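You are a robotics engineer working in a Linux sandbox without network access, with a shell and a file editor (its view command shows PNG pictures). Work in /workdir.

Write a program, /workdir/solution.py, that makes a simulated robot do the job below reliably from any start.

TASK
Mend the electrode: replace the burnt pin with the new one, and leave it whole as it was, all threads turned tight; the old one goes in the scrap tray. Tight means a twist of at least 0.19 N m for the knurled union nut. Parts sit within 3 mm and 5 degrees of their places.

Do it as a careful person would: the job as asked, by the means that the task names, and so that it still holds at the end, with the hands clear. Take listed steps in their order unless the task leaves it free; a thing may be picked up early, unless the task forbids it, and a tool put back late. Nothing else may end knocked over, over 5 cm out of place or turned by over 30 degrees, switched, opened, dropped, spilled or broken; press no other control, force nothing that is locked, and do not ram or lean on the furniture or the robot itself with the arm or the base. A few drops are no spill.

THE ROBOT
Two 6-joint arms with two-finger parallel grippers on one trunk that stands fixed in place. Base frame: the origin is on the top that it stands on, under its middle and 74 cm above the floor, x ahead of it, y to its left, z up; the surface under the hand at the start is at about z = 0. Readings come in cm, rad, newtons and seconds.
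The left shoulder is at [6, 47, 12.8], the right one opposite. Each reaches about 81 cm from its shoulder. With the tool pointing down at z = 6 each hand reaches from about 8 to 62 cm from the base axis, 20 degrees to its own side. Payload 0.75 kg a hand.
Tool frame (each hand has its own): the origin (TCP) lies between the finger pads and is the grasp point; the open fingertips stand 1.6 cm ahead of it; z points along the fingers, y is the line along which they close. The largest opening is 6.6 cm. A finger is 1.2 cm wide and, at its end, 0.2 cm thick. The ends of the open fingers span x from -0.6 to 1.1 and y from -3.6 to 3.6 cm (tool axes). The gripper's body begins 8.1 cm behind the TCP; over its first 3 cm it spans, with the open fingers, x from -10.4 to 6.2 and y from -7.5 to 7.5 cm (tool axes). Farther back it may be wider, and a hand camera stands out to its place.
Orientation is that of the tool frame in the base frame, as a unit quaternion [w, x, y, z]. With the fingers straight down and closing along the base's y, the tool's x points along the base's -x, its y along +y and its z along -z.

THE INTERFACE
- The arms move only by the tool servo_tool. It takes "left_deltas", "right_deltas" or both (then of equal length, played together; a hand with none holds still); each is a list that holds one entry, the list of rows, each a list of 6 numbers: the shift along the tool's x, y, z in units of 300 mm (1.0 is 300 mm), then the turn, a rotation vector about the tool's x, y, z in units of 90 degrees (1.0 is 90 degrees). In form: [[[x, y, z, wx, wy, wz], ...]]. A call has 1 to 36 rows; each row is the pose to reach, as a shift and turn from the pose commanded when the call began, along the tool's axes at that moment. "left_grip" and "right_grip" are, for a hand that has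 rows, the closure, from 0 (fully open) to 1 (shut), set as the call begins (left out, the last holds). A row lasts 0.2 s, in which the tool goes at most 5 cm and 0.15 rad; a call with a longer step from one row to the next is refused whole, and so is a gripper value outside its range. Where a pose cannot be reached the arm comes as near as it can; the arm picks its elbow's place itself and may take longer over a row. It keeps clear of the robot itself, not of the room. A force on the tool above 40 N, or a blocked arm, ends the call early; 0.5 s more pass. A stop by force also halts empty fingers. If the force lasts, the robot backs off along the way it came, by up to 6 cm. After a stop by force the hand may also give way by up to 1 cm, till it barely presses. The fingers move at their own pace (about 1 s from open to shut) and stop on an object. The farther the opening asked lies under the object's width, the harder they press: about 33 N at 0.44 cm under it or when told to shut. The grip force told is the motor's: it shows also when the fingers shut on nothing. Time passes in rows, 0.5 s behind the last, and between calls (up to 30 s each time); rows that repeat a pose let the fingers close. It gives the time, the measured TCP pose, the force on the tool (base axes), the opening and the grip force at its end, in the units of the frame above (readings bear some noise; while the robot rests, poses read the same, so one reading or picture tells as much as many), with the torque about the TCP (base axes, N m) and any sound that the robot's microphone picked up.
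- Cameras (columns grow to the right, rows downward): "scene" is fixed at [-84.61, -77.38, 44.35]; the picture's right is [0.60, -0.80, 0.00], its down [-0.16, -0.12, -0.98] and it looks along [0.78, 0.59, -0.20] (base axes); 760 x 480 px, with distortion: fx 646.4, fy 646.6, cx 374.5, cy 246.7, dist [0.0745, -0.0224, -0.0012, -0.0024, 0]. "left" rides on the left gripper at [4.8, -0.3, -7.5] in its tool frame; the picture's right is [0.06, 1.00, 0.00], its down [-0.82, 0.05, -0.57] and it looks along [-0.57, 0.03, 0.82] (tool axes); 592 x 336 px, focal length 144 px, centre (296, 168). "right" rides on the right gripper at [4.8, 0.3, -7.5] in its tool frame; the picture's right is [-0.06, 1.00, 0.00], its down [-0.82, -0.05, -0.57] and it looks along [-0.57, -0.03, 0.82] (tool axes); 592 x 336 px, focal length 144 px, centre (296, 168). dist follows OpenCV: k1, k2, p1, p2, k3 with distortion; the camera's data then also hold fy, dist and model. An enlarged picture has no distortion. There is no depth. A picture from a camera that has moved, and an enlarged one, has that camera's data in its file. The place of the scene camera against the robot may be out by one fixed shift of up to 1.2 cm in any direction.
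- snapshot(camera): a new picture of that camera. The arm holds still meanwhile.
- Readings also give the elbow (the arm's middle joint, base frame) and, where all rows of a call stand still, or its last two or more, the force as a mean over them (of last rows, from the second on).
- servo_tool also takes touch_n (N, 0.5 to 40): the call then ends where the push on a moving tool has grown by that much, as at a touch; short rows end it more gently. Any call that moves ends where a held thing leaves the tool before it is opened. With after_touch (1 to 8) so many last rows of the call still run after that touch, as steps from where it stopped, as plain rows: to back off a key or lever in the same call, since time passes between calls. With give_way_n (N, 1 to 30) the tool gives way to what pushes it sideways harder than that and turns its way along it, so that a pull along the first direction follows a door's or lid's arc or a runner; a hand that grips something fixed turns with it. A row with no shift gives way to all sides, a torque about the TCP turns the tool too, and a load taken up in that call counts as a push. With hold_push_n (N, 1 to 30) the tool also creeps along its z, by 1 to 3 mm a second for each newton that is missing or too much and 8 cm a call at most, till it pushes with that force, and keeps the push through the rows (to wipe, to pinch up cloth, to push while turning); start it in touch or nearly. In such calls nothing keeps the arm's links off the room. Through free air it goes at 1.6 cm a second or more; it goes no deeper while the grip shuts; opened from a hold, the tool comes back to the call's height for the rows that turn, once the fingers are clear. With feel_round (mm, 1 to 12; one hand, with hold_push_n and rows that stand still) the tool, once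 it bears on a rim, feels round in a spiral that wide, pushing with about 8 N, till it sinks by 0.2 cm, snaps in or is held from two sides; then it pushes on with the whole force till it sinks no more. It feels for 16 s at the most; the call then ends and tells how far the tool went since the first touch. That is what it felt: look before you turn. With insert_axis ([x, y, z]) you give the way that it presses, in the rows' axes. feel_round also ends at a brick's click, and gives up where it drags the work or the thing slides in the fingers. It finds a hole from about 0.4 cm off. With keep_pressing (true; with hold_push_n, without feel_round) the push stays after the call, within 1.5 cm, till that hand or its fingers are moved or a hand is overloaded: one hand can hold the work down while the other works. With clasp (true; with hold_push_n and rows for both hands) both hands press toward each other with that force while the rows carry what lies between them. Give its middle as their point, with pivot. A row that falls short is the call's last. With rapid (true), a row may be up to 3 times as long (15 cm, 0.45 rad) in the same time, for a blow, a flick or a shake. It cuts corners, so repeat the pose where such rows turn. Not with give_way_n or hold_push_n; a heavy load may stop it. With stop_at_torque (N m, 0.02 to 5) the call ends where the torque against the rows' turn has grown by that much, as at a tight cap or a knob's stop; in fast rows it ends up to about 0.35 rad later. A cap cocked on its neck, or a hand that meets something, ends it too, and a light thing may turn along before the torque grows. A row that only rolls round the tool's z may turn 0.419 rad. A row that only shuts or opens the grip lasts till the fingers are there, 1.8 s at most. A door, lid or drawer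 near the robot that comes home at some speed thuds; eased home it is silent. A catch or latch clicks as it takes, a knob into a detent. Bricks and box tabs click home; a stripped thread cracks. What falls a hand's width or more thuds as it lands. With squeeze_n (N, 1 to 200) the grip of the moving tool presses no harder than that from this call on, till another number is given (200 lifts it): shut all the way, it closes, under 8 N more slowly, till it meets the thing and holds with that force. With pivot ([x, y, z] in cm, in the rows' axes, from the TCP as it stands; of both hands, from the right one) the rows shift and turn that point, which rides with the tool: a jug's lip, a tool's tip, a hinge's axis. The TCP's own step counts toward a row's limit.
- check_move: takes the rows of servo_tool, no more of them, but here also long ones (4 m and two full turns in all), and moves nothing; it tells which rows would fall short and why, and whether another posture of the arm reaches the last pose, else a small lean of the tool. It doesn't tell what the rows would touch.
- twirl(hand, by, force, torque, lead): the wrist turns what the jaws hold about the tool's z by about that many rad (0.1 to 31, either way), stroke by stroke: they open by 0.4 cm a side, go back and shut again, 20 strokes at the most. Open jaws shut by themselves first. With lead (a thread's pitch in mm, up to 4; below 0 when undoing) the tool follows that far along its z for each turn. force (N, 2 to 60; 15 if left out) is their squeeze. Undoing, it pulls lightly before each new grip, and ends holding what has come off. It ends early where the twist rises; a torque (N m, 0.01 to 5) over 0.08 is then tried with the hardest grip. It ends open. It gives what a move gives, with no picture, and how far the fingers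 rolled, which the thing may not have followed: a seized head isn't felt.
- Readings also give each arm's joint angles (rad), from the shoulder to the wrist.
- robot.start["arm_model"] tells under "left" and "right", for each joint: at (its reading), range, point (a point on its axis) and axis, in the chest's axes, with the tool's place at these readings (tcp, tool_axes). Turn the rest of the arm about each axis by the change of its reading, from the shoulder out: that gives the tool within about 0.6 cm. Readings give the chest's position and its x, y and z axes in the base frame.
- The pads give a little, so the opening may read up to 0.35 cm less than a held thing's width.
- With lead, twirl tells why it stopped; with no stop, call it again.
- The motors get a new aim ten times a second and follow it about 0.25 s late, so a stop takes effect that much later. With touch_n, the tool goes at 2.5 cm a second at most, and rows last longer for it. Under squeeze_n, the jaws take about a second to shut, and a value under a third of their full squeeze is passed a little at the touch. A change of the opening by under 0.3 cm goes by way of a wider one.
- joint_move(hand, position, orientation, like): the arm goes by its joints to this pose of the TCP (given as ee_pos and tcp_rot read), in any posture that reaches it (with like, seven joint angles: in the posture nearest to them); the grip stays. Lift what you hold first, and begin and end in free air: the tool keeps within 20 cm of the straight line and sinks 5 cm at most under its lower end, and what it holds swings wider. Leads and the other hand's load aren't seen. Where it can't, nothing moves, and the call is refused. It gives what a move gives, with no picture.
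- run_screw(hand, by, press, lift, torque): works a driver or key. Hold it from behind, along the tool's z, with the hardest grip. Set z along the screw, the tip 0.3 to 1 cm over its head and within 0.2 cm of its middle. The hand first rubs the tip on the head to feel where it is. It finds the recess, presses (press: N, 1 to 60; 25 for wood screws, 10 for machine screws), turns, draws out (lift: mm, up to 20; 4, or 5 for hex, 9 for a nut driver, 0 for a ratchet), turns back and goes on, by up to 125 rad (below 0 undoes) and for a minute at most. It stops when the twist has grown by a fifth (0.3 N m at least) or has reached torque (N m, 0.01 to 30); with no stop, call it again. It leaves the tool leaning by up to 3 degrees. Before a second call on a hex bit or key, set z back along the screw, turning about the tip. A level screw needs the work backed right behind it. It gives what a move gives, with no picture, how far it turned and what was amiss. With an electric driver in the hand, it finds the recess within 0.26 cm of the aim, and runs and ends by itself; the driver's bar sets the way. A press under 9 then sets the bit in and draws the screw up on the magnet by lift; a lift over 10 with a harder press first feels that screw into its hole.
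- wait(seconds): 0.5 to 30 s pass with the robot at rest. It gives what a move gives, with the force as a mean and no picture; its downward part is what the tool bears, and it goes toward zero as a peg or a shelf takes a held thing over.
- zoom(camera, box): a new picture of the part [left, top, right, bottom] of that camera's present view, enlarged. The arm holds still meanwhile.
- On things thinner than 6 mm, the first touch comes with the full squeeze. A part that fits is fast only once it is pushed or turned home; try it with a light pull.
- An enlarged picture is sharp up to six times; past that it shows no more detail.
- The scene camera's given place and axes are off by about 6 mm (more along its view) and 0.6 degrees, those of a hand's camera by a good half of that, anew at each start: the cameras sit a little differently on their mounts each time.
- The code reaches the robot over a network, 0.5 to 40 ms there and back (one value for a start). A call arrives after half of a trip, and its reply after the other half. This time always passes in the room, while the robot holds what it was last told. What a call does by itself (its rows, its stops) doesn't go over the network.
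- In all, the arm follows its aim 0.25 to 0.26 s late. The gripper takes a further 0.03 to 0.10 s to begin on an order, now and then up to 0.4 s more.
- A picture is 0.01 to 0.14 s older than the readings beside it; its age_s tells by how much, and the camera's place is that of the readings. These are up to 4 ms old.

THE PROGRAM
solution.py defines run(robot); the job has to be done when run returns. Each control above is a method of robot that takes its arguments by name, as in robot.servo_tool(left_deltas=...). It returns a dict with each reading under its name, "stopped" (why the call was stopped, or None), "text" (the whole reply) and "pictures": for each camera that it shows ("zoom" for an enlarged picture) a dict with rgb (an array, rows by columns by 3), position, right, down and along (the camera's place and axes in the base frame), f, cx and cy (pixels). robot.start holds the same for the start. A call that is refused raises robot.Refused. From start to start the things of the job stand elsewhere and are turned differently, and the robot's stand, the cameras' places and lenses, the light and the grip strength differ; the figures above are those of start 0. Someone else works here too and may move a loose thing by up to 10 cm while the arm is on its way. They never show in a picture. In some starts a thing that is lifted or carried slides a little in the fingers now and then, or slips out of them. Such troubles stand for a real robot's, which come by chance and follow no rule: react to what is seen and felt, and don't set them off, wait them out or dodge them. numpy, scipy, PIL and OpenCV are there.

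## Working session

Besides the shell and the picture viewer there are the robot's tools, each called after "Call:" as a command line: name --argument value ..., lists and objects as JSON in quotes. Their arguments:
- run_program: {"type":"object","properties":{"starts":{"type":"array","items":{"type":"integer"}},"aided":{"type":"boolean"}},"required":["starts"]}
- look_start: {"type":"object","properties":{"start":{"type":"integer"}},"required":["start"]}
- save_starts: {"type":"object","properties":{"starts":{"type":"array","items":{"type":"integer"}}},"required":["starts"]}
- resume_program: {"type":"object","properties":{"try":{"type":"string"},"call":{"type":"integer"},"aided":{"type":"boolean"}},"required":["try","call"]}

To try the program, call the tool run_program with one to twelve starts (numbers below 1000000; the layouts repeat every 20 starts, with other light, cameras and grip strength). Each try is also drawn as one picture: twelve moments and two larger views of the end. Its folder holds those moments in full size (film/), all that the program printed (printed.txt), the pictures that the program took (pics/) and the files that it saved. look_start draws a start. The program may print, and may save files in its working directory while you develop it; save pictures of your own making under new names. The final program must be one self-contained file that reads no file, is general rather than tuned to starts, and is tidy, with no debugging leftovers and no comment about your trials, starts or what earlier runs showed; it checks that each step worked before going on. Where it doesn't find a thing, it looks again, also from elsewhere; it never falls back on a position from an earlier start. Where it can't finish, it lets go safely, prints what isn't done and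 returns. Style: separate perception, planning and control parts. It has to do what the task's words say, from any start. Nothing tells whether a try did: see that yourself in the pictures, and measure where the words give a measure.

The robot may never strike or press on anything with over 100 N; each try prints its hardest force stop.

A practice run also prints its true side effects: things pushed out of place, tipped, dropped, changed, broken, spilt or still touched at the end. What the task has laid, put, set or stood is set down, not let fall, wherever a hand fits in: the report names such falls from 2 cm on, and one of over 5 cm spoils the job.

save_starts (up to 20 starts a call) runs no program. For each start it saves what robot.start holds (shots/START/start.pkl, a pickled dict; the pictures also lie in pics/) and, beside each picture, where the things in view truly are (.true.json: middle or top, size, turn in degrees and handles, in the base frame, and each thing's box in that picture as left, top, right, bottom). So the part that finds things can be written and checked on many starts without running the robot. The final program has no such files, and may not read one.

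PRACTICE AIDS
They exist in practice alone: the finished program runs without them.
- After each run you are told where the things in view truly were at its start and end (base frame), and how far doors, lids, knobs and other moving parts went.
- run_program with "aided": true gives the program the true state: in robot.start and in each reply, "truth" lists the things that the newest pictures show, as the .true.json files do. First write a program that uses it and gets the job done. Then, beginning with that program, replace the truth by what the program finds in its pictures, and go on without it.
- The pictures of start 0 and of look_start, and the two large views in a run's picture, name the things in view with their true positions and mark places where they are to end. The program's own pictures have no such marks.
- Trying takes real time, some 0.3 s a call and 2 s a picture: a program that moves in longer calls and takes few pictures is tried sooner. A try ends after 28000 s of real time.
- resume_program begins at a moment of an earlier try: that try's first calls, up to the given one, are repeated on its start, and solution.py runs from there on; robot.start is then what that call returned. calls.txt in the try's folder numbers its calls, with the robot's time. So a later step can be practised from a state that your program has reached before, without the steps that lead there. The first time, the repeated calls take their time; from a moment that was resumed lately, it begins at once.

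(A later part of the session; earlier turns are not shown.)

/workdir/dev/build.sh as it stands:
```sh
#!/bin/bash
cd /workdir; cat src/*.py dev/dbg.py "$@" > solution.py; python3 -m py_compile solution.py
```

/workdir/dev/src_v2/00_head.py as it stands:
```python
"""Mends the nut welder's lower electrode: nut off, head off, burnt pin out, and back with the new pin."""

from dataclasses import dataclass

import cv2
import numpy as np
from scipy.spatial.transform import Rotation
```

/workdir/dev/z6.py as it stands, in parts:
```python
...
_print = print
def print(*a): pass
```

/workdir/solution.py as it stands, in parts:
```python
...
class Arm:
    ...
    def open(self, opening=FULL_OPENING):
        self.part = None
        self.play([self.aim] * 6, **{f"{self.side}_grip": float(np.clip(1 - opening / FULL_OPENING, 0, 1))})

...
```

```bash
cd /workdir && python3 dev/release.py && wc -l solution.py && cat src/00_head.py src/50_planning.py src/60_arm.py
```

```text
1964 lines; long: []
1963 solution.py
"""Mends the nut welder's lower electrode: nut off, head off, burnt pin out, and back with the new pin."""

from contextlib import suppress
from dataclasses import dataclass

import cv2
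import numpy as np
from scipy.spatial.transform import Rotation


# --------------------------------------------------------------------------------------------------
# Planning
# --------------------------------------------------------------------------------------------------

class Trouble(Exception):
    """A step did not work."""


class FellShort(Trouble):
    """The arm ended a move early, as it could not take a pose on the way."""


class Stopped(Trouble):
    """The arm has met something, with its hand at the place."""

    def __init__(self, message, place):
        super().__init__(message)
        self.place = place


class Lost(Trouble):
    """A part is not where it was thought to be; the place is where it was last known."""

    def __init__(self, message, part, place):
        super().__init__(message)
        self.part, self.place = part, place


class Missing(Lost):
    """A part was looked for on the table in vain."""


FULL_OPENING = 6.6
PAD_MIDDLE = np.array([0.2, 0, 0])   # where an upright part's axis is to pass, in the tool's frame
PAD_END = np.array([0.35, 0, 1.0])   # where the axis of a part that is to be turned is to pass
BODY = np.array([(x, y, z) for x, half in ((-10.4, 3), (-7, 4), (-3, 7.5), (0, 7.5), (3, 7.5), (6.2, 4))
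                 for y in np.linspace(-half, half, 5) for z in (-8.3, -11)]
                + [(x, y, z) for x in (-3, 3) for y in (-3, 3) for z in (-16, -22)]
                + [(x, y, z) for x in (-1.5, 1.5) for y in (-5, -3, 3, 5) for z in (-3.5, -6)])
BODY_REACH = 11.0                    # how far the gripper's body stands out ahead of the fingers
CARRY_HEIGHT = 16.0                  # of the tool; whatever it holds then clears the electrode
BODY_CLEAR_HEIGHT = 19.5             # of the tool; the gripper's body then clears all that stands on the table
SAFE_HEIGHT = 31.0                   # of the tool; the fingers then clear it too
LEANS = sorted(range(-30, 60, 3), key=abs)  # of the fingers, away from the shoulder
LEAN_BACK = -35                      # the most that the hand can lean back with its fingertips on the table
SETTING_LEANS = [*range(LEAN_BACK, 27), *range(49, 54)]  # between these two ranges the wrist would be straight


def fingertips(T, opening):
    return apply(T, [(x, side * (opening / 2 + 0.1), 1.6) for side in (-1, 1) for x in (-0.15, 0.86)])


def tip_height(T):
    return fingertips(T, 0)[:, 2].min()


def tool_over(place, heading, lean=0.0):
    """The tool pose that has the middle of its pads at a place."""
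    return hand_down(place, heading, lean) @ pose(-PAD_MIDDLE)


def tool_holding(held, foot, heading, lean=0.0):
    """The tool pose that stands a part, held at that pose in the tool's frame, with its foot at a place."""
    level = hand_down((0, 0, 0), 0)[:3, :3]
    R = hand_down(foot, heading, lean)[:3, :3] @ level.T @ turn_onto(level @ held[:3, 2], UP) @ level
    return pose(foot - R @ held[:3, 3], R)


def tool_setting(part, held, place, heading, lean):
    """The tool pose that rests a held part, or else the fingertips, on the level of a place, with the part over it."""
    T = hand_down(AXIS, heading, lean)
    P = T @ held
    lowest = min(P[2, 3] - part.depth(P[:3, 2]), tip_height(T) - 0.05)
    return shifted(T, place - np.r_[part.middle(P)[:2], lowest])


def held_axis(held, lean):
    """The direction of a held part's axis when the hand has that lean and the heading zero."""
    return hand_down(AXIS, 0, lean)[:3, :3] @ held[:3, 2]


def turns_needed(tilt):
    """How often a part with that tilt has to be taken up and tipped to stand upright."""
    return np.ceil(tilt / 100)


def best_rest(part, held):
    """The tilt nearest to upright at which a held part can be laid down, and the hand's lean for it."""
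    tilts = np.array([angle_between(held_axis(held, lean), UP) for lean in SETTING_LEANS])
    options = [(turns_needed(rest) + miss / 20 + abs(lean) / 500 + 9 * (miss > 14), rest, lean)
               for rest in part.rests for miss, lean in zip(np.abs(tilts - rest), SETTING_LEANS)]
    return min(options)[1:]


@dataclass
class Grasp:
    """The tool's pose and the fingers' opening to take a part, the rise from there at which the fingertips
    clear the part, and whether it can then go into the welder."""
    T: np.ndarray
    opening: float
    rise: float
    upright: bool


@dataclass
class Placing:
    """A place on the table, the hand's heading and lean to set a part down there, and the part's tilt then."""
    place: np.ndarray
    heading: float
    lean: float
    tilt: float


class Planner:
    """Chooses poses for one arm from its build, the map of the table and what sits on the electrode."""

    def __init__(self, calibration, table_map, on_electrode):
        self.calibration, self.kinematics, self.map = calibration, calibration.kinematics, table_map
        self.on_electrode = on_electrode
        self.stops = []  # places where the hand has met something

    def shoulder(self):
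        return apply(inv(self.calibration.bench()), self.kinematics.shoulder)

    def azimuth(self, place):
        """The heading from the shoulder to a place: with it, the wrist is not rolled."""
        return heading_of(np.asarray(place)[:2] - self.shoulder()[:2])

    def joints(self, T):
        """The joint angles for a pose that lies well within the arm's reach, or None."""
        wrist = apply(T, (0, 0, -self.kinematics.hand_length)) - self.shoulder()
        if 14 < norm(wrist[:2]) and norm(wrist) < 0.975 * self.kinematics.reach:
            q = self.calibration.joints_for(T)
            return q if self.kinematics.allows(q, 0.1) else None
        return None

    def reaches(self, T):
        return self.joints(T) is not None

    def first_reached(self, poses):
        for T in poses:
            if self.reaches(T):
                return T
        raise Trouble("a place is out of the arm's reach")

    def passing_distance(self, start, end):
        """How near a straight way comes to the trunk, seen from above."""
        way, trunk = (end - start)[:2], (self.calibration.trunk() - start)[:2]
        return norm(trunk - np.clip(trunk @ unit(way), 0, norm(way)) * unit(way))

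    def passes_trunk(self, place):
        """Whether the arm gets to a place without meeting the trunk."""
        way, trunk = ((point - self.shoulder()) * (1, 1, 0) for point in (place, self.calibration.trunk()))
        in_front = np.cross(way, trunk)[2] > 0 or norm(way) < norm(trunk)
        return in_front and self.passing_distance(self.shoulder(), place) > 5

    def before_trunk(self, place):
        while not self.passes_trunk(place):
            place = place + (1.0, 0, 0)
        return place

    def within_reach(self, T):
        """The pose, moved clear of the trunk, with the fingers leant as far as the arm needs to get there."""
        place = self.before_trunk(T[:3, 3])
        across = np.cross(direction(self.azimuth(place)), UP)
        return self.first_reached(pose(place, rotation(across * np.radians(lean)) @ T[:3, :3]) for lean in LEANS)

    def hover(self, place, height, turn=0.0, back=0.0):
        """A pose over a place, or some way back from it so that the camera has it in full view."""
        heading = self.azimuth(place) + turn
        return self.within_reach(tool_over(np.r_[place[:2], height] - back * direction(heading), heading))

    def view(self, place, distance):
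        """A pose from which the camera sees a place at some distance, clear of the fingers and their load."""
        point, place = self.calibration.mount()[:3, 3] + distance * UP, self.before_trunk(place)
        return self.first_reached(hand_down(place, self.azimuth(place), lean) @ pose(-point) for lean in LEANS)

    def clear_height(self, *places):
        """How high the tool has to go along some places for the hand to clear the tall things near them."""
        way = np.vstack([np.linspace(a, b, 30) for a, b in zip(places, places[1:] + places[-1:])])
        room = self.map.room_from_tall[self.map.index(way)].min()
        return CARRY_HEIGHT if room > BODY_REACH else BODY_CLEAR_HEIGHT if room > 4.5 else SAFE_HEIGHT + 1

    def close_view(self, place, back):
        """A pose for a close look at a place on the table."""
        return self.hover(place, np.clip(self.clear_height(place), CARRY_HEIGHT + 1, BODY_CLEAR_HEIGHT), back=back)

    def route(self, start, goal):
        """Poses that lead to a goal: up clear of all things, across with the fingers down, and round the trunk."""
        def over(T):
            return self.within_reach(hand_down(np.r_[T[:2, 3], height], heading_of(T[:3, 1]) - 90))

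        if norm((goal - start)[:2, 3]) < 2 and angle_between(goal[:3, 2], start[:3, 2]) < 20:
            return [goal]
        detour = [AXIS] if self.passing_distance(start[:3, 3], goal[:3, 3]) < 7.5 else []
        height = self.clear_height(start[:3, 3], *detour, goal[:3, 3])
        up, down = ([over(T)] if T[2, 3] < height - 1.0 else [] for T in (start, goal))
        return up + [self.hover(place, height) for place in detour] + down + [goal]

    def approachable(self, place):
        """Whether a place lies within the arm's range, and not in a tall thing."""
        return 8 < norm((place - self.shoulder())[:2]) < 68 and self.map.room_from_tall[self.map.index(place)] > 0

    def crowding(self, T):
        """How near the hand's body comes to tall things, the robot, the electrode and, low down, to anything."""
        body = apply(T, BODY)
        from_tall = self.map.room_from_tall[self.map.index(body)] + 0.2 * np.maximum(body[:, 2] - 9, 0)
        from_trunk, from_arm = (norm((body - at)[:, :2], axis=1) for at in (self.calibration.trunk(), self.shoulder()))
        from_electrode = np.maximum(norm(body[:, :2], axis=1) - 1, body[:, 2] - (10.5 if self.on_electrode else 6.8))
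        from_things = np.maximum(self.map.room_at(body), body[:, 2] - 4.5)
        lacks = [1 - from_tall, 5 - from_trunk, 3 * (7.3 - from_arm), 4 - 2 * from_electrode, 2 - from_things]
        return max(0, np.max(lacks))

    def awkwardness(self, T):
        """What speaks against working at a pose: crowding, a wrist that is nearly straight, a rolled forearm."""
        postures = [self.joints(T), self.joints(shifted(T, 3 * UP))]
        if any(q is None or abs(q[4]) < 0.2 or abs(q[3]) > 1.0 for q in postures) or not self.passes_trunk(T[:3, 3]):
            return np.inf
        return self.crowding(T) + 5 * max(0, 0.35 - abs(postures[0][4]))

    def grasps(self, part, sighting):
        """All the ways to take a resting part, each with what speaks against it."""
        P, tilt, azimuth = sighting.pose, sighting.tilt, self.azimuth(sighting.pose[:3, 3])
        lying, top = 0 < tilt < 180, P[2, 3] + part.depth(-P[:3, 2])
        for step in range(0, 360, 90 if lying else 15):
            heading = step + (heading_of(P[:3, 2]) if lying else azimuth)
            end_on = lying and step % 180 != 0
            height = part.height / 2 if end_on else part.rests[tilt]
            width = part.height if end_on else part.diameter(height)
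            for lean in (0, LEAN_BACK, -18, 12, 24, 36):
                upright = tilt == 0 and lean == 0
                if upright:
                    T = tool_over(apply(P, UP * part.grip), heading)
                else:
                    T = hand_down(apply(P, UP * height), heading, lean) @ pose(-PAD_END)
                    T = shifted(T, UP * max(0, 0.15 - tip_height(T)))
                cost = self.awkwardness(T) + abs(wrap(heading - azimuth)) / 150 + abs(lean) / 60 + 2 * end_on
                if cost < np.inf and not upright and part is not BURNT_PIN:
                    cost += 2 + 2 * turns_needed(best_rest(part, inv(T) @ P)[0])
                tightness, opening = self.best_opening(T, width)
                yield cost + tightness, Grasp(T, opening, top + 1.2 - tip_height(T), upright)

    def best_opening(self, T, width):
        """How tight it is for the fingertips between a part of some width and what lies round it, and their opening."""
        def tightness(opening):
            room = self.map.room_at(fingertips(T, opening)).min() if tip_height(T) < 2.3 else 1.0
            return 5 * max(0, 1 - room) + 1.2 / (opening - width)

        opening = min(np.minimum((FULL_OPENING, width + 2, width + 1), FULL_OPENING), key=tightness)
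        return tightness(opening), opening

    def best_grasps(self, part, sighting, failed):
        """The ways to take a resting part, the best first; poses that have failed are shunned."""
        def repeats(T):
            return sum(norm(difference(T, other) * (1, 1, 1, 4, 4, 4)) < 1.5 for other in failed)

        options = [(cost + 1.5 * repeats(grasp.T), grasp) for cost, grasp in self.grasps(part, sighting)]
        return [grasp for cost, grasp in sorted(options, key=lambda option: option[0]) if cost < np.inf]

    def approach(self, grasp):
        """The pose from which the hand goes down to a grasp."""
        return self.within_reach(shifted(grasp.T, (grasp.rise + 2) * UP))

    def spots(self):
        """Roomy places on the table with what speaks against them; the best, near the welder, come first."""
        places, room, room_from_tall = self.map.places, self.map.room, self.map.room_from_tall
        trunk = self.calibration.trunk()
        from_shoulder, from_trunk = (norm((places - point)[:, :2], axis=1) for point in (self.shoulder(), trunk))
        usable = (from_shoulder > 22) & (from_shoulder < 51) & (from_trunk > 14) & (places % 1 == 0).all(1)
        usable &= (places[:, 0] > trunk[0] + 4) & (room > 2.8) & (room_from_tall > 5)
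        for stop in self.stops:
            usable &= norm((places - stop)[:, :2], axis=1) > 8
        cost = 0.08 * norm(places, axis=1) - np.minimum(room, 6) - 0.3 * np.minimum(room_from_tall, 13)
        cost -= 0.1 * np.minimum(places[:, 0] - trunk[0], 14) + 0.1 * np.minimum(from_shoulder, 28)
        return [(cost[k], places[k]) for k in np.flatnonzero(usable)[np.argsort(cost[usable])]]

    def drawback(self, part, held, placing):
        """What speaks against a placing, and against tipping the part from there if it is not yet upright."""
        poses = [tool_setting(part, held, placing.place, placing.heading, placing.lean)]
        if placing.tilt != 0:
            top = heading_of((poses[0] @ held)[:3, 2]) if placing.tilt < 180 else self.azimuth(placing.place)
            poses.append(hand_down(placing.place + 1.5 * UP, top, LEAN_BACK))
        ahead = [placing.place + BODY_REACH * direction(way) for way in (placing.heading, self.azimuth(placing.place))]
        if self.map.room_at(placing.place) < 2.8 or not self.map.is_open(ahead) or max(map(self.crowding, poses)) > 0.5:
            return np.inf
        return sum(self.awkwardness(T) for T in poses)

    def placing(self, part, held):
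        """Where and how to set a held part down, as nearly upright as it goes and with its top outward, or None."""
        tilt, lean = best_rest(part, held)
        turn = np.clip(-heading_of(held_axis(held, lean)), -155, 155) if 0 < tilt < 180 else 0
        least, best = np.inf, None
        for cost, place in self.spots():
            if cost >= least:
                break
            placing = Placing(place, self.azimuth(place) + turn, lean, tilt)
            cost += 4 * self.drawback(part, held, placing)
            if cost < least:
                least, best = cost, placing
        debug("placing", tilt, lean, turn, least, best and best.place)
        return best

    def tray_pose(self, held, tray):
        """The tool pose that puts a pin on the tray's floor, leaning at least so far that it will lie down inside."""
        heading = self.azimuth(tray)
        for lean in range(0, 58, 3):
            for short in (0.3, 1.3) if 41 < angle_between(held_axis(held, lean), UP) else ():
                T = tool_setting(BURNT_PIN, held, tray - short * direction(heading) + 0.4 * UP, heading, lean)
                if self.reaches(shifted(T, 4 * UP)):
                    return T
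        raise Trouble("the scrap tray is out of the arm's reach")


# --------------------------------------------------------------------------------------------------
# Control: one arm
# --------------------------------------------------------------------------------------------------

class Link:
    """The robot, with its latest readings."""

    def __init__(self, robot):
        self.robot = robot
        self.readings = dict(robot.start)

    def call(self, name, **arguments):
        try:
            reply = getattr(self.robot, name)(**arguments)
        except self.robot.Refused as refusal:
            raise Trouble(f"the robot refused a call: {refusal}") from refusal
        self.readings.update(reply)
        return reply


class Arm:
    """Moves a soft, sticky arm to true poses in the bench frame.

    The joints trail their aim by friction and by a sag. A slight tremble of the aim overcomes the
    friction; the sag is learnt in free air, and the arm aims beyond its goal by as much.
    """

    TREMBLE = np.array([0.009, 0.02, -0.012, 0.005, 0.007, 0.012])
    FADE = (1.0, 0.9, 0.8, 0.7, 0.55, 0.0)
    ROWS, ROW_TURN = 36, 0.13

    def __init__(self, link, side):
        self.link, self.side = link, side
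        start = link.readings
        chest = pose(start["chest position"], np.array(start["chest axes"], float).T)
        self.kinematics = Kinematics(start["arm_model"][side], chest)
        mount = inv(self.reported()) @ Picture(start["pictures"][side]).reported
        self.calibration = Calibration(self.kinematics, mount)
        self.sag = np.array([0.0, 0.012, 0.01, 0.0, 0.0, 0.0])
        self.aim = self.joints() - self.sag
        self.part = self.held = None  # what the fingers hold, and its pose in the tool's frame
        self.width = None             # the opening at which they last shut on something

    def reading(self, name):
        return self.link.readings[f"{self.side}_{name}"]

    def reported(self):
        w, x, y, z = self.reading("tcp_rot")
        return pose(self.reading("ee_pos"), Rotation.from_quat([x, y, z, w]).as_matrix())

    def joints(self):
        return np.array(self.reading("joint angles"))[Kinematics.JOINTS]

    def opening(self):
        return self.reading("grip_width")

    def pose(self):
        """The tool's true pose."""
        return self.calibration.correction(self.joints()) @ self.reported()

    def aim_for(self, T):
        q = self.calibration.joints_for(T)
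        if not self.kinematics.allows(q):
            raise Trouble(f"the {self.side} arm does not reach {np.round(T[:3, 3])}")
        return q - self.sag

    def deltas(self, aims):
        """The robot's argument for a list of joint aims, one row each."""
        origin = inv(self.kinematics.forward(self.aim))
        rows = [untwist(origin @ self.kinematics.forward(q)) / np.repeat([30, np.pi / 2], 3) for q in aims]
        return {f"{self.side}_deltas": [np.array(rows).tolist()]}

    def play(self, aims, **options):
        """Runs through a list of joint aims."""
        for first in range(0, len(aims), self.ROWS):
            batch = aims[first:first + self.ROWS]
            reply = self.link.call("servo_tool", **self.deltas(batch), **options)
            short = "out of reach" in reply["text"]
            if reply["stopped"]:
                self.link.call("wait", seconds=1.5)
            self.aim = self.joints() - self.sag if short or reply["stopped"] else batch[-1].copy()
            if self.part and self.opening() < 0.7 * self.width:
                part, self.part = self.part, None
                raise Lost(f"the {part.name} slipped out of the fingers", part, self.pose()[:3, 3])
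            if reply["stopped"]:
                raise Stopped(f"the {self.side} arm met something and stopped", self.pose()[:3, 3])
            if short:
                raise FellShort(f"the {self.side} arm fell short of its goal")

    def line(self, first, last, step):
        """Joint aims that take the tool straight from one aim to another, while the wrist turns evenly."""
        start, end = (self.kinematics.forward(q)[:3, 3] for q in (first, last))
        count = int(np.ceil(max(norm(end - start) / step, np.abs(last - first).sum() / self.ROW_TURN, 1)))
        aims = [self.kinematics.placed(first + share * (last - first), start + share * (end - start))
                for share in np.arange(1, count + 1) / count]
        if any(aim is None for aim in aims):
            raise Trouble(f"the {self.side} arm has no straight way")
        return aims

    def can_follow(self, poses):
        """Asks the robot whether the arm can go through some poses, and tremble at the last, clear of its own body."""
        aims = [self.aim]
        for T in poses:
            aims += self.line(aims[-1], self.aim_for(T), 2.0)
        rows = [aims[k] for k in np.linspace(1, len(aims) - 1, self.ROWS - 2).astype(int)]
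        rows += [aims[-1] + share * self.TREMBLE for share in (1.3, -1.3)]
        text = self.link.call("check_move", **self.deltas(rows))["text"]
        return "fall short" not in text

    def travel(self, T, step=2.0):
        """Goes straight to a pose through free air, to within a centimetre or two. Backs away from what stops it."""
        start = self.aim
        for tries_left in (2, 1, 0):
            aims = self.line(self.aim, self.aim_for(T), step)
            try:
                return self.play(aims + aims[-1:])
            except (Stopped, FellShort) as trouble:
                far_off = norm(difference(self.pose(), T) * (1, 1, 1, 8, 8, 8)) > 2.5
                if isinstance(trouble, Stopped) or (far_off and not tries_left):
                    self.play(self.line(self.aim, start, step))
                    raise

    def roll(self, degrees):
        """Turns the empty hand about its fingers' direction, counterclockwise as seen from behind."""
        count = int(np.ceil(abs(degrees) / 21))
        self.play([self.aim - np.r_[np.zeros(5), np.radians(degrees) * (k + 1) / count] for k in range(count)])

    def tremble(self, aims):
        shares = [1.0] * len(aims) + list(self.FADE)
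        aims = aims + aims[-1:] * len(self.FADE)
        self.play([aim + self.TREMBLE * share * (-1) ** k for k, (aim, share) in enumerate(zip(aims, shares))])

    def glide(self, T, step=0.25):
        """Goes slowly and straight to a pose, yielding to what it touches. Returns how far off it stays."""
        self.tremble(self.line(self.aim, self.aim_for(T), step))
        debug("glide", T[:3, 3], "miss", self.pose()[:3, 3] - T[:3, 3], np.degrees(difference(T, self.pose())[3:]))
        return self.pose()[:3, 3] - T[:3, 3]

    def glide_through(self, poses):
        self.tremble([self.aim_for(T) for T in poses])

    def feel_round(self, T, radius):
        """Glides in a widening spiral round a pose, and back to it."""
        shares = np.linspace(0, 1, 28)
        self.glide_through([shifted(T, radius * share ** 0.6 * direction(900 * share)) for share in shares] + [T, T])

    def twist(self, samples=1):
        """The torque (N m) with which something resists a clockwise turn of the hand, as seen from above."""
        torques = [self.reading("torque")[2]]
        while len(torques) < samples:
            self.link.call("wait", seconds=0.5)
            torques.append(self.reading("torque")[2])
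        return np.mean(torques)

    def learn_sag(self, T, gain):
        self.sag += gain * self.kinematics.step(self.joints(), difference(T, self.pose()), damping=2.0)

    def settle(self, T, tolerance=0.1, blocked=2.2):
        """Brings the tool to a pose in free air, to within the tolerance (cm) if it can."""
        for _ in range(6):
            miss = self.glide(T, 0.5)
            if norm(miss) > blocked:
                raise Stopped("something is in the hand's way", T[:3, 3])
            self.learn_sag(T, 0.9 if norm(miss) > 0.25 else 0.5)
            if norm(miss * (1, 1, 0.5)) < tolerance:
                break
        debug("  sag", self.sag * 1e3)

    def open(self, opening=FULL_OPENING):
        self.part = None
        self.play([self.aim] * 6, **{f"{self.side}_grip": float(np.clip(1 - opening / FULL_OPENING, 0, 1))})

    def grasp(self, part, P, least, most):
        """Shuts the fingers on a part that has the pose P. Tells whether they have got it, by the width they read."""
        before = self.opening()
        self.open(0.0)
        for _ in range(3):
            if self.opening() > most:  # the fingertips have met something wider, lower down
                self.open(before)
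                self.settle(shifted(self.pose(), 0.35 * UP))
                self.open(0.0)
        debug("shut", self.opening())
        self.width = self.opening()
        if not least < self.width <= most:
            self.open(before)
            return False
        self.part, self.held = part, inv(self.pose()) @ P
        self.held[1, 3] -= part.middle(self.held)[1]
        return True

    def foot(self):
        """Where the held part's foot is."""
        return (self.pose() @ self.held)[:3, 3]
```

```bash
cd /workdir && cat src/80_job.py src/90_run.py
```

```text
# --------------------------------------------------------------------------------------------------
# Control: the job
# --------------------------------------------------------------------------------------------------

PITCH = 0.15              # of the union nut's thread
THREAD_START = 7.35       # height of the nut's foot where its thread takes
THREAD_DEGREES = 1440     # from there to its seat
STROKE = (-145, 35)       # the hand's turns against the arm's heading between which it works the nut
SNUG = 0.2                # twist reading (N m) that stands out from the wrist's own friction
TIGHT, TIGHT_AT_SLIP = 0.45, 0.33  # twist readings: the 0.19 N m asked for, that friction, and a margin
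FEELING_HEIGHT = 10.0     # of the tool; the fingertips then shut just above the head's flange

# The stages in which a part is lifted off the electrode.
WAYS_OUT = {NUT: (1.2, 2.6, 5.0), HEAD: (0.8, 1.6, 2.5, 3.4, 5.0), NEW_PIN: (1.0, 2.4, 4.0), BURNT_PIN: (1.0, 2.4, 4.0)}

# Heights of a part's foot on its way into the electrode: through free air, in touch with it, and at rest.
WAYS_IN = {NEW_PIN: ((10.2, 9.4, 8.7, 8.0), (6.9,), NEW_PIN.seat),
           HEAD: ((13.7, 12.9, 12.2, 11.5), (10.5, 9.3, 8.0), HEAD.seat),
           NUT: ((11.6, 10.8, 10.0, 9.3, 8.6), (7.6,), THREAD_START + 0.1)}


class Job:
    def __init__(self, robot):
        self.link = Link(robot)
        self.arm, self.idle_arm = Arm(self.link, "right"), Arm(self.link, "left")
        self.eye = Eye(self.arm)
        self.on_electrode = {part: part.seat for part in (NUT, HEAD, BURNT_PIN)}  # with the heights of their feet
        self.plan = Planner(self.arm.calibration, self.eye.map, self.on_electrode)
        self.places, self.tray, self.failed_grasps = {}, None, []

    # Getting about

    def go(self, goal):
        for T in self.plan.route(self.arm.pose(), goal):
            self.arm.travel(T)

    def can_go(self, goal, *onward):
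        return self.arm.can_follow(self.plan.route(self.arm.pose(), goal) + list(onward))

    def close_view(self, place, back):
        """A pose for a close look at a place on the table, as near as the robot's own body allows."""
        for more in (0, 3, 6):
            with suppress(Trouble):
                view = self.plan.close_view(place, back + more)
                if self.can_go(view):
                    return view
        return self.plan.close_view(place, back + 9)

    def heading(self):
        return self.plan.azimuth(AXIS)

    def lookouts(self):
        """Poses from which the camera sees the table, one part after the other."""
        heading = self.heading()
        for along, across, turn in ((-6, 0, 0), (-16, 0, 0), (-8, 3, 70), (-8, 0, -70), (6, 0, 0), (-24, -8, -60),
                                    (-14, 0, 150), (10, -6, -50)):
            yield self.plan.hover(along * direction(heading) + across * direction(heading + 90), 24, turn)

    # Finding the welder

    def park_idle_arm(self):
        shoulder = self.idle_arm.kinematics.shoulder
        self.idle_arm.travel(hand_down((shoulder[0] + 20, shoulder[1] - 4, SAFE_HEIGHT + 1), -10))

    def find_welder(self):
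        calibration = self.arm.calibration
        for x, y, heading in ((17, -10, 0), (26, -12, 0), (14, -22, 60), (14, -4, -30)):
            calibration.start_from(AXIS, 0)
            self.arm.travel(self.plan.within_reach(hand_down((x, y, SAFE_HEIGHT), heading)))
            if not calibration.sights:
                self.eye.sight_fingers()
            for place, _ in welder_candidates(self.eye.picture())[:2]:
                calibration.start_from(AXIS, 0)
                self.arm.travel(self.plan.hover(place, SAFE_HEIGHT, back=4))
                for closer, turn in welder_candidates(self.eye.picture())[:2]:
                    calibration.start_from(closer, turn)
                    if self.eye.sight_welder(assembled_outline, search=True):
                        return
        raise Trouble("the welder was not found")

    def calibrate(self):
        """Looks at the welder from several sides, and at the table round it."""
        sights = 0
        for height, turn, back in ((23, 0, 2), (21, -75, -1), (15, -60, 0), (17, 50, 0), (15, 0, -1), (14, -15, 0)):
            self.arm.travel(self.plan.hover(AXIS, height, turn, back))
            sights += self.eye.sight_welder(assembled_outline)
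            if all(sight[0] is not None for sight in self.arm.calibration.sights):
                self.eye.sight_fingers()
            if height > 16:
                found = tray_place(self.eye.overview())
                self.tray = found[0] if found else self.tray
        if sights < 3:
            raise Trouble("the welder does not look as it should")

    # Taking parts off the electrode

    def draw_out(self):
        """Lifts the held part straight up, a little at a time, so that nothing jams."""
        start, part = self.arm.pose(), self.arm.part
        for rise in WAYS_OUT[part]:
            goal = shifted(start, rise * UP)
            for _ in range(3):
                miss = self.arm.glide(goal)
                if miss[2] < -0.9:
                    self.arm.glide(start)
                    self.arm.open()
                    raise Trouble(f"the {part.name} does not come free")
                self.arm.learn_sag(goal, 0.5)
                if norm(miss[:2]) < 0.08 + 0.04 * rise:
                    break
        del self.on_electrode[part]

    def grasp_seated(self, part, level):
        """Grasps a part on the electrode. Fingers that shut too far show that it is not there."""
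        if self.arm.grasp(part, pose(UP * level), *part.widths):
            return
        if self.arm.width > part.width:
            raise Lost(f"the fingers did not get the {part.name}", part, AXIS)
        del self.on_electrode[part]
        raise Trouble(f"the {part.name} is not on the electrode")

    def straddle_electrode(self, height, opening):
        T = tool_over(UP * height, self.heading())
        self.go(shifted(T, 4.5 * UP))
        self.arm.open(opening)
        self.arm.settle(shifted(T, 2 * UP), 0.2)
        self.arm.settle(T)

    def take_off(self, part):
        """Lifts a loose part off the electrode."""
        level = self.on_electrode[part]
        self.straddle_electrode(level + part.grip, part.width + 2.6)
        self.grasp_seated(part, level)
        self.draw_out()

    def feel_for(self, part):
        """Shuts the fingers over the electrode. A part that hangs there askew is lifted off and set down."""
        self.straddle_electrode(FEELING_HEIGHT, FULL_OPENING)
        if self.arm.grasp(part, pose(UP * (FEELING_HEIGHT - part.grip)), part.widths[0], FULL_OPENING):
            self.on_electrode[part] = part.seat
            self.draw_out()
            self.set_down()

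    def nut_grip(self, level, turn):
        return tool_over(UP * (level + NUT.grip), self.heading() + turn)

    def grasp_nut(self, level, turn):
        self.arm.settle(self.nut_grip(level, turn), 0.15)
        self.grasp_seated(NUT, level)

    def turn_nut(self, levels, turns):
        """Glides round the electrode's axis, from the first level and turn to the second."""
        count = int(np.ceil(abs(turns[1] - turns[0]) / 6))
        self.arm.glide_through([self.nut_grip(level, turn) for level, turn in
                                np.linspace(*zip(levels, turns), count + 1)[1:]])

    def unscrew_nut(self):
        """Undoes the nut half a turn at a time, pulling lightly, until it follows the pull."""
        level, (first, last) = self.on_electrode[NUT], STROKE
        self.go(shifted(self.nut_grip(level, first), 6 * UP))
        self.arm.open()
        self.arm.settle(shifted(self.nut_grip(level, first), 2.5 * UP), 0.25)
        for _ in range(16):
            self.grasp_nut(level, first)
            start = self.arm.pose()[2, 3] - NUT.grip
            self.turn_nut((start, start + 0.5), STROKE)
            if self.arm.pose()[2, 3] - NUT.grip > start + 0.3:
                self.draw_out()
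                return
            self.arm.glide(self.nut_grip(start + PITCH / 2, last))
            self.arm.open()
            self.arm.roll(first - last)
            level = self.on_electrode[NUT] = min(level + PITCH / 2, THREAD_START)
        raise Trouble("the union nut does not come off")

    # Setting parts down on the table

    def find_room(self, part, held):
        """A placing for a part that is, or will be, held in that way. Looks round the table if need be."""
        for lookout in self.lookouts():
            placing = self.plan.placing(part, held)
            if placing:
                return placing
            self.go(lookout)
            self.eye.overview()
        raise Trouble("there is no room on the table")

    def approach_room(self):
        """Carries the held part to a placing that still looks free from close by."""
        for _ in range(4):
            placing = self.find_room(self.arm.part, self.arm.held)
            self.go(self.close_view(placing.place, back=4))
            self.eye.overview()
            if self.plan.drawback(self.arm.part, self.arm.held, placing) < np.inf:
                return placing
        raise Trouble("no place on the table stays free")

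    def lower_onto(self, T):
        """Glides down to a pose, and on till the hand bears on something. Returns the pose of that touch."""
        for depth in (0.35, 0.8, 1.3, 1.8, 2.3):
            if self.arm.glide(shifted(T, -depth * UP))[2] > 0.2:
                return pose(np.r_[T[:2, 3], self.arm.pose()[2, 3]], T[:3, :3])
        raise Trouble("the hand did not feel the table")

    def set_down(self):
        """Sets the held part on the table, as nearly upright as the hand can turn it."""
        part = self.arm.part
        placing = self.approach_room()
        self.eye.sight_held()
        T = tool_setting(part, self.arm.held, placing.place, placing.heading, placing.lean)
        self.go(shifted(T, 3 * UP))
        if bare_share(self.eye.picture(), placing.place, 2.6, unseen=1.0) < 0.85:
            raise Trouble("the place on the table is no longer free")
        self.arm.settle(shifted(T, 1.2 * UP), 0.25)
        T = self.lower_onto(T)
        self.arm.glide(T)
        self.arm.open()
        self.places[part] = placing.place
        self.arm.glide(shifted(T, (max(part.height, 2 * part.radius) - tip_height(T) + 1.2) * UP), 0.5)

    # Finding and fetching loose parts

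    def search(self, part):
        """Looks for a part on the table: first where it was, then from place after place."""
        known = [self.close_view(self.places[part], back=1)] if part in self.places else []
        for lookout in known + list(self.lookouts()):
            self.go(lookout)
            candidates = [blob for blob in part_candidates(self.eye.overview(), part)
                          if self.plan.approachable(blob.place) and not on_welder(blob.place)]
            for blob in sorted(candidates, key=lambda blob: -blob.area)[:3]:
                self.go(self.close_view(blob.place, back=1))
                sighting = self.eye.sight_part(part, blob.place, 2.5)
                if sighting:
                    self.places[part] = part.middle(sighting.pose)
                    return sighting
        raise Missing(f"the {part.name} was not found", part, self.places.get(part, AXIS))

    def choose_grasp(self, part, sighting):
        """The best way to take a resting part that the robot's own body allows."""
        for grasp in self.plan.best_grasps(part, sighting, self.failed_grasps):
            with suppress(Trouble):
                if self.can_go(self.plan.approach(grasp), grasp.T):
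                    debug("grasp", grasp.T[:3, 3], "turn", wrap(heading_of(grasp.T[:3, 1]) - 90 - self.plan.azimuth(grasp.T[:3, 3])), "lean", angle_between(grasp.T[:3, 2], -UP) * np.sign(-grasp.T[2, 0]), "open", grasp.opening)
                    return grasp
        raise Trouble(f"the {part.name} is out of the arm's reach")

    def pick_up(self, part, P, grasp):
        """Takes a resting part, looking again at each stage of the way down."""
        T, high, low = grasp.T, grasp.rise, max(0, 1.3 - tip_height(grasp.T))
        self.go(self.plan.approach(grasp))
        self.arm.open(grasp.opening)
        for rise, tolerance, blocked in ((high, 0.25, 2.2), (low, 0.12, 1.1)):
            self.arm.settle(shifted(T, rise * UP), tolerance, blocked)
            now = self.eye.follow_part(part, P)
            if now is None:
                raise Trouble(f"the {part.name} is no longer where it was")
            shift = (part.middle(now) - part.middle(P)) * (1, 1, 0)
            T, P = shifted(T, shift), shifted(P, shift)
        if norm((T - self.arm.pose())[:2, 3]) > 0.2:
            self.arm.settle(shifted(T, low * UP))
        if not grasp.upright and low > 0.6:
            touch = self.lower_onto(shifted(T, -tip_height(T) * UP))
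            debug("touch", tip_height(touch))
            T, P = shifted(T, tip_height(touch) * UP), shifted(P, tip_height(touch) * UP)
        if low > 0:
            self.arm.glide(T)
        if not self.arm.grasp(part, P, *part.widths if grasp.upright else (0.6, FULL_OPENING)):
            self.arm.glide(shifted(T, high * UP), 0.5)
            raise Trouble(f"the fingers did not get the {part.name}")
        self.arm.glide(shifted(T, 1.5 * UP), 0.5)

    def take_from_table(self, part):
        """Finds a part and picks it up. Tells whether the hand holds it upright."""
        sighting = self.search(part)
        self.eye.map_round(part, sighting.pose)
        grasp = self.choose_grasp(part, sighting)
        self.failed_grasps.append(grasp.T)
        if not grasp.upright and part is not BURNT_PIN:
            self.find_room(part, inv(grasp.T) @ sighting.pose)
        self.pick_up(part, sighting.pose, grasp)
        self.failed_grasps.pop()
        return grasp.upright

    def fetch(self, part):
        """Takes a part from the table, upright. One that has fallen over is stood up first, a turn at a time."""
        for _ in range(6):
            if self.take_from_table(part):
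                return
            self.set_down()
        raise Trouble(f"the {part.name} could not be stood up")

    # The scrap tray

    def find_tray(self):
        """Goes to where the camera sees all of the scrap tray, and notes its middle."""
        heading = self.heading()
        places = [along * direction(heading) + across * direction(heading + 90)
                  for along, across in ((12, 0), (8, 14), (8, -14), (-14, 0))]
        for place in places if self.tray is None else [self.tray] + places:
            for _ in range(3):
                self.go(self.plan.view(place, 33))
                found = tray_place(self.eye.overview())
                debug("tray", place, found)
                if not found:
                    break
                place, whole = found
                if whole:
                    self.tray = place
                    return
        raise Trouble("the scrap tray was not found")

    def lay_in_tray(self):
        T = self.plan.tray_pose(self.arm.held, self.tray)
        self.go(self.plan.within_reach(shifted(T, (CARRY_HEIGHT - 1 - T[2, 3]) * UP)))
        self.eye.sight_held()
        T = self.plan.tray_pose(self.arm.held, self.tray)
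        self.arm.travel(shifted(T, 4 * UP))
        self.arm.settle(shifted(T, 1.4 * UP), 0.3)
        if colour_share(self.eye.picture(), "red", circle(4.0, 0.4, ANY, 60, self.tray)[:, :3]) < 0.9:
            self.arm.travel(shifted(T, 4 * UP))
            raise Trouble("the scrap tray is no longer where it was")
        self.arm.glide(shifted(T, -0.1 * UP))
        self.arm.open(self.arm.width + 2)
        self.places[BURNT_PIN] = self.tray
        self.arm.travel(shifted(T, 5 * UP))

    # Putting parts on the electrode

    def over_axis(self, height):
        return tool_holding(self.arm.held, UP * height, self.heading())

    def sink_to(self, height, enough):
        """Lowers the held part's foot toward a height, feeling round if it is held up. Tells whether it sank enough."""
        for radius in (0.0, 0.2, 0.35, 0.5):
            if radius:
                self.arm.feel_round(self.over_axis(max(self.arm.foot()[2] - 0.4, height)), radius)
            self.arm.glide(self.over_axis(height), 0.15)
            debug("  foot", self.arm.foot(), "for", height)
            if self.arm.foot()[2] < enough:
                return True
        return False

    def insert(self):
        """Puts the held part on the electrode's axis, as far down as it goes without turning."""
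        part = self.arm.part
        free, guided, rest = WAYS_IN[part]
        self.go(self.over_axis(free[0] + 0.5))
        self.eye.sight_held()
        self.arm.settle(self.over_axis(free[0]), 0.15)
        tell(self.link, self.arm)
        for height in free[1:]:  # the hand trails differently on its way down than at rest
            self.arm.glide(self.over_axis(height), 0.15)
            debug("  free", self.arm.foot(), "for", height)
            self.arm.learn_sag(self.over_axis(height), 0.6)
        sunk = all(self.sink_to(height, height + 0.3 + 0.2 * (part is not NUT)) for height in guided)
        sunk = sunk and self.sink_to(rest - 0.4, rest + 0.3)
        if not sunk and (part is NUT or self.arm.foot()[2] > rest + 1.2):
            self.arm.glide(self.over_axis(free[0] + 0.5))
            raise Trouble(f"the {part.name} does not go into its place")
        self.on_electrode[part] = rest

    def let_go(self):
        """Eases the press, opens the fingers and lifts them clear."""
        T, part = self.arm.pose(), self.arm.part
        self.arm.glide(T)
        self.arm.open(part.width + 2.6)
        self.arm.glide(shifted(T, 4.5 * UP), 0.5)

    def look_at_electrode(self, part):
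        """The height of a part's foot on the electrode, or None if it does not show there."""
        self.arm.open()
        self.go(self.plan.hover(AXIS, 15, back=2.5))
        self.eye.sight_welder(welder_outline)
        return self.eye.sight_seated(part)

    def check_seat(self, part):
        """Looks whether a part sits as low on the electrode as it should."""
        height = self.look_at_electrode(part)
        if height is None:
            raise Trouble(f"the {part.name} does not show on the electrode")
        if height > part.seat + (0.6 if part is NEW_PIN else 0.28):
            self.on_electrode[part] = height
            raise Trouble(f"the {part.name} sits {height - part.seat:.1f} cm too high")

    def screw_on_nut(self):
        """Runs the held nut down its thread and tightens it."""
        last, first = STROKE
        turn, turned, twists, slips = 0.0, 0.0, [0.0], 0
        while turned < THREAD_DEGREES + 1000:
            level = self.on_electrode[NUT] = max(THREAD_START - PITCH * turned / 360, NUT.seat)
            if not self.arm.part:
                self.arm.roll(first - turn)
                turn = first
                self.grasp_nut(level, turn)
            step = min(1.5 if max(twists[-12:]) > SNUG else 45 if turned < THREAD_DEGREES - 200 else 10, turn - last)
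            aim = level - (0.25 if turned < 720 else 0.05)
            self.turn_nut((aim, aim), (turn, turn - step))
            turn, turned, twist = turn - step, turned + step, self.arm.twist(3 if self.arm.twist() > SNUG else 1)
            twists.append(twist)
            slipped = norm(apply(self.arm.pose(), PAD_MIDDLE)[:2]) > 0.45 and twist > SNUG
            debug("screw", turned, "twist", twist, "lag", (self.arm.joints() - self.arm.aim)[5] * 1e3, apply(self.arm.pose(), PAD_MIDDLE), self.arm.opening())
            slips += slipped
            done = twist > TIGHT or (slips > 1 and twist > TIGHT_AT_SLIP)
            if done or slipped or turn <= last:
                self.arm.glide(self.arm.pose())
                self.arm.open()
            if done:
                self.arm.glide(shifted(self.arm.pose(), 5 * UP), 0.5)
                if turned < THREAD_DEGREES - 400:
                    raise Trouble("the union nut binds before it is down")
                print(f"The union nut is tight: the wrist read {twist:.2f} N m.")
                return
        self.arm.open()
        raise Trouble("the union nut does not take its thread")

    # The steps

    def clear_electrode_of(self, part):
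        """Takes a part into the hand if it sits on the electrode."""
        if part in self.on_electrode:
            self.unscrew_nut() if part is NUT else self.take_off(part)

    def put_aside(self, part):
        self.clear_electrode_of(part)
        self.empty_hand()
        self.search(part)

    def tray_is_filled(self):
        self.find_tray()
        contents = tray_contents(self.eye.picture(self.tray, 20))
        debug("contents", contents)
        return contents > 1.5

    def scrap_burnt_pin(self):
        if self.tray_is_filled() and BURNT_PIN in self.places and not self.arm.part:
            return
        self.clear_electrode_of(BURNT_PIN)
        if not self.arm.part:
            self.take_from_table(BURNT_PIN)
        self.lay_in_tray()
        if not self.tray_is_filled():
            raise Trouble("the burnt pin does not show in the scrap tray")

    def fit(self, part):
        """Puts a part on the electrode. If a try has failed, the next begins from the table again."""
        self.clear_electrode_of(part)
        self.empty_hand()
        self.fetch(part)
        self.insert()
        self.screw_on_nut() if part is NUT else self.let_go()
        self.check_seat(part)

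    def look_after(self, loss):
        """Finds out whether a part that has been lost sits on the electrode."""
        height = self.look_at_electrode(loss.part)
        self.on_electrode.pop(loss.part, None)
        self.places[loss.part] = loss.place
        if height is not None:
            self.on_electrode[loss.part] = height
        elif isinstance(loss, Missing):
            self.feel_for(loss.part)

    def attempt(self, step, *arguments):
        """Does a step, beginning it anew from what is then found if something goes wrong. Tells whether it worked."""
        loss = None
        for _ in range(10):
            try:
                if self.arm.part in self.on_electrode:
                    self.arm.open()
                if loss and not self.arm.part:
                    self.look_after(loss)
                loss = None
                step(*arguments)
                return True
            except Trouble as trouble:
                print(f"Trouble: {trouble}.")
                debug("TROUBLE", trouble, self.link.readings['time'])
                if isinstance(trouble, Lost):
                    loss = trouble
                elif isinstance(trouble, Stopped):
                    self.plan.stops.append(trouble.place)
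        return False

    def empty_hand(self):
        if self.arm.part:
            self.set_down()

    def let_down(self):
        """Lowers what the hand holds straight down till it rests on something, and lets go of it."""
        T = self.arm.pose()
        while self.arm.part and tip_height(T) > -1 and self.arm.glide(T, 0.5)[2] < 0.8:
            T = shifted(T, -UP)
        self.arm.open()

    def withdraw(self):
        self.go(self.plan.within_reach(pose(np.r_[self.arm.pose()[:2, 3], SAFE_HEIGHT], self.arm.pose()[:3, :3])))


def run(robot):
    job = Job(robot)
    steps = [("parking the idle arm", job.park_idle_arm), ("finding the welder", job.find_welder),
             ("measuring the welder's place", job.calibrate), ("taking off the union nut", job.put_aside, NUT),
             ("taking off the head", job.put_aside, HEAD), ("scrapping the burnt pin", job.scrap_burnt_pin),
             ("fitting the new pin", job.fit, NEW_PIN), ("fitting the head", job.fit, HEAD),
             ("tightening the union nut", job.fit, NUT)]
    while steps and job.attempt(*steps[0][1:]):
        checkpoint(job.link, job, steps[0][0])
        steps.pop(0)
    if not job.attempt(job.empty_hand):
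        job.attempt(job.let_down)
    if not job.attempt(job.withdraw):
        steps.append(("taking the hand clear",))
    print("Not done: " + ", ".join(name for name, *_ in steps) + "." if steps else "The electrode is mended.")
```

```bash
cd /workdir && python3 - <<'E'
s=open('dev/z6.py').read()
s=s.replace("def print(*a): pass","def print(*a, **k):\n    if k: _print(*a, **k)")
open('dev/z6.py','w').write(s)
E
cat dev/dbg.py; cp solution.py dev/release_v3.py; dev/build.sh dev/z6.py
```

```text
import pickle
np.set_printoptions(precision=2, suppress=True, linewidth=200)
_out = open('out.txt', 'w')
_pics = []
def debug(*a):
    print(*[round(float(x), 3) if isinstance(x, (float, np.floating)) else x for x in a], file=_out, flush=True)
def keep(arm, data, picture):
    _pics.append(dict(data=data, side=arm.side, camera=picture.camera, tool=arm.pose(), opening=arm.opening(), mount=arm.calibration.mount(), joints=arm.joints(), table=picture.table, part=arm.part and arm.part.name, held=arm.held,
                      truth=arm.link.readings.get('truth'), bench=arm.calibration.bench(), call=_n[0]))
    debug('  pic', len(_pics) - 1, 'call', _n[0])
    pickle.dump(_pics[-1], open('p%03d.pkl' % (len(_pics) - 1), 'wb')); _pics[-1] = None
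_n = [0]
_call = Link.call
def _logged(self, name, **k):
    r = _call(self, name, **k); _n[0] += 1
    std = ('stops so far', 'time', 'left_', 'right_', 'chest ', 'right joints', 'left joints')
    extra = [l for l in r['text'].split('\n') if not l.startswith(std)]
    if name == 'check_move':
        if 'fall short' in r['text']: debug('   check', r['text'][28:110])
    elif name not in ('zoom', 'snapshot') and (extra or r['stopped']):
        debug('   [%d %s]' % (_n[0], name), r['stopped'], '|', ' / '.join(extra)[:600])
    return r
Link.call = _logged
def truth(link, name):
    for t in link.readings.get('truth') or []:
        if t['name'] == name and 'centre' in t: return t
def state(a, tag=''):
    T = a.pose(); debug(tag, 't', a.link.readings['time'], 'p', T[:3, 3], 'z', T[:3, 2] * 57.3, 'roll', a.joints()[5], 'F', a.reading('wrist_force'), a.reading('torque'), 'w', a.opening(), a.reading('finger_force'))
_TN={'union nut':'knurled union nut'}
def tell(link, arm):
    t = arm.part and truth(link, _TN.get(arm.part.name, arm.part.name))
    if t:
        c = np.array(t['centre']) - np.round(arm.calibration.bench()[:3, 3] * (1, 1, 0) / 5 - (0.6, 0, 0)) * 5 - (3, 0, 0)
        debug('   truth', t['centre'], 'tilt', t['tilt'], 'true-believed', c - arm.part.middle(arm.pose() @ arm.held))
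import io
class _P(pickle.Pickler):
    def persistent_id(self, o):
        if isinstance(o, type) and globals().get(o.__name__) is o and o.__module__ == Link.__module__: return o.__name__
        if o is _robot[0]: return '@robot'
        for n in ('NUT','HEAD','NEW_PIN','BURNT_PIN'):
            if o is globals()[n]: return n
        if callable(o) and getattr(o, '__module__', None) == Link.__module__ and hasattr(o, '__code__'): return o.__name__
    def reducer_override(self, o):
        if type(o).__module__ == Link.__module__ and not isinstance(o, type) and not callable(o): return (object.__new__, (type(o),), o.__dict__)
        return NotImplemented
class _U(pickle.Unpickler):
    def persistent_load(self, n): return _robot[0] if n == '@robot' else globals()[n]
_robot = [object()]
def checkpoint(link, obj, tag=''):
    _robot[0] = link.robot
    _P(open('ck%d.pkl' % _n[0], 'wb')).dump((_n[0], obj)); debug('CHECKPOINT', _n[0], tag)
def restore(robot, path):
    _robot[0] = robot
    _n[0], obj = _U(open('/workdir/runs/' + path + '.pkl', 'rb')).load()
    return obj
def scene_zoom(link, P, half=56):
    d=_scene[0]; q=np.array([d['right'],d['down'],d['along']])@(np.array(P)-d['position']); u=q[:2]/q[2]*d['f']+[d['cx'],d['cy']]
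    link.call('zoom',camera='scene',box=[int(u[0]-half),int(u[1]-half*.63),int(u[0]+half),int(u[1]+half*.63)])
_scene = [None]
```

Call:
run_program --starts '[350]' --aided true

```text
start 350: the program ran to its end; ended at 870 s after 520 calls; force stops 0; side effects: nutw head was dropped, not set down; nutw nut was dropped, not set down; picture: runs/063_start350/film.png
truly, at the start (base frame, cm): new pin middle [24.4, -2.4, 2.9], turned -67.0 degrees; electrode head middle [18.0, -10.0, 8.4], turned -90.0 degrees; knurled union nut middle [18.0, -10.0, 7.7], turned -90.0 degrees; burnt pin middle [18.0, -10.0, 8.4], turned -90.0 degrees; scrap tray top [18.5, 12.5, 0.4], turned -87.0 degrees; leaflet middle [44.2, -3.2, 13.3], turned -105.0 degrees; scrap tray middle [18.5, 12.5, 1.5], turned -87.0 degrees; pin stand middle [17.5, -26.5, 1.0], turned -90.0 degrees
truly, at the end (base frame, cm): new pin middle [24.4, -2.4, 2.9], turned -67.0 degrees; electrode head middle [9.1, -23.2, 1.4], turned -152.0 degrees; knurled union nut middle [6.1, -15.2, 1.0], turned 96.0 degrees; burnt pin middle [18.0, -10.0, 8.4], turned -94.0 degrees; scrap tray top [18.5, 12.5, 0.4], turned -87.0 degrees; pin stand middle [17.5, -26.5, 1.0], turned -90.0 degrees; scrap tray middle [18.5, 12.5, 1.5], turned -87.0 degrees
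RESULTS n28 n26 n162 n27 h138 h132 h30
```

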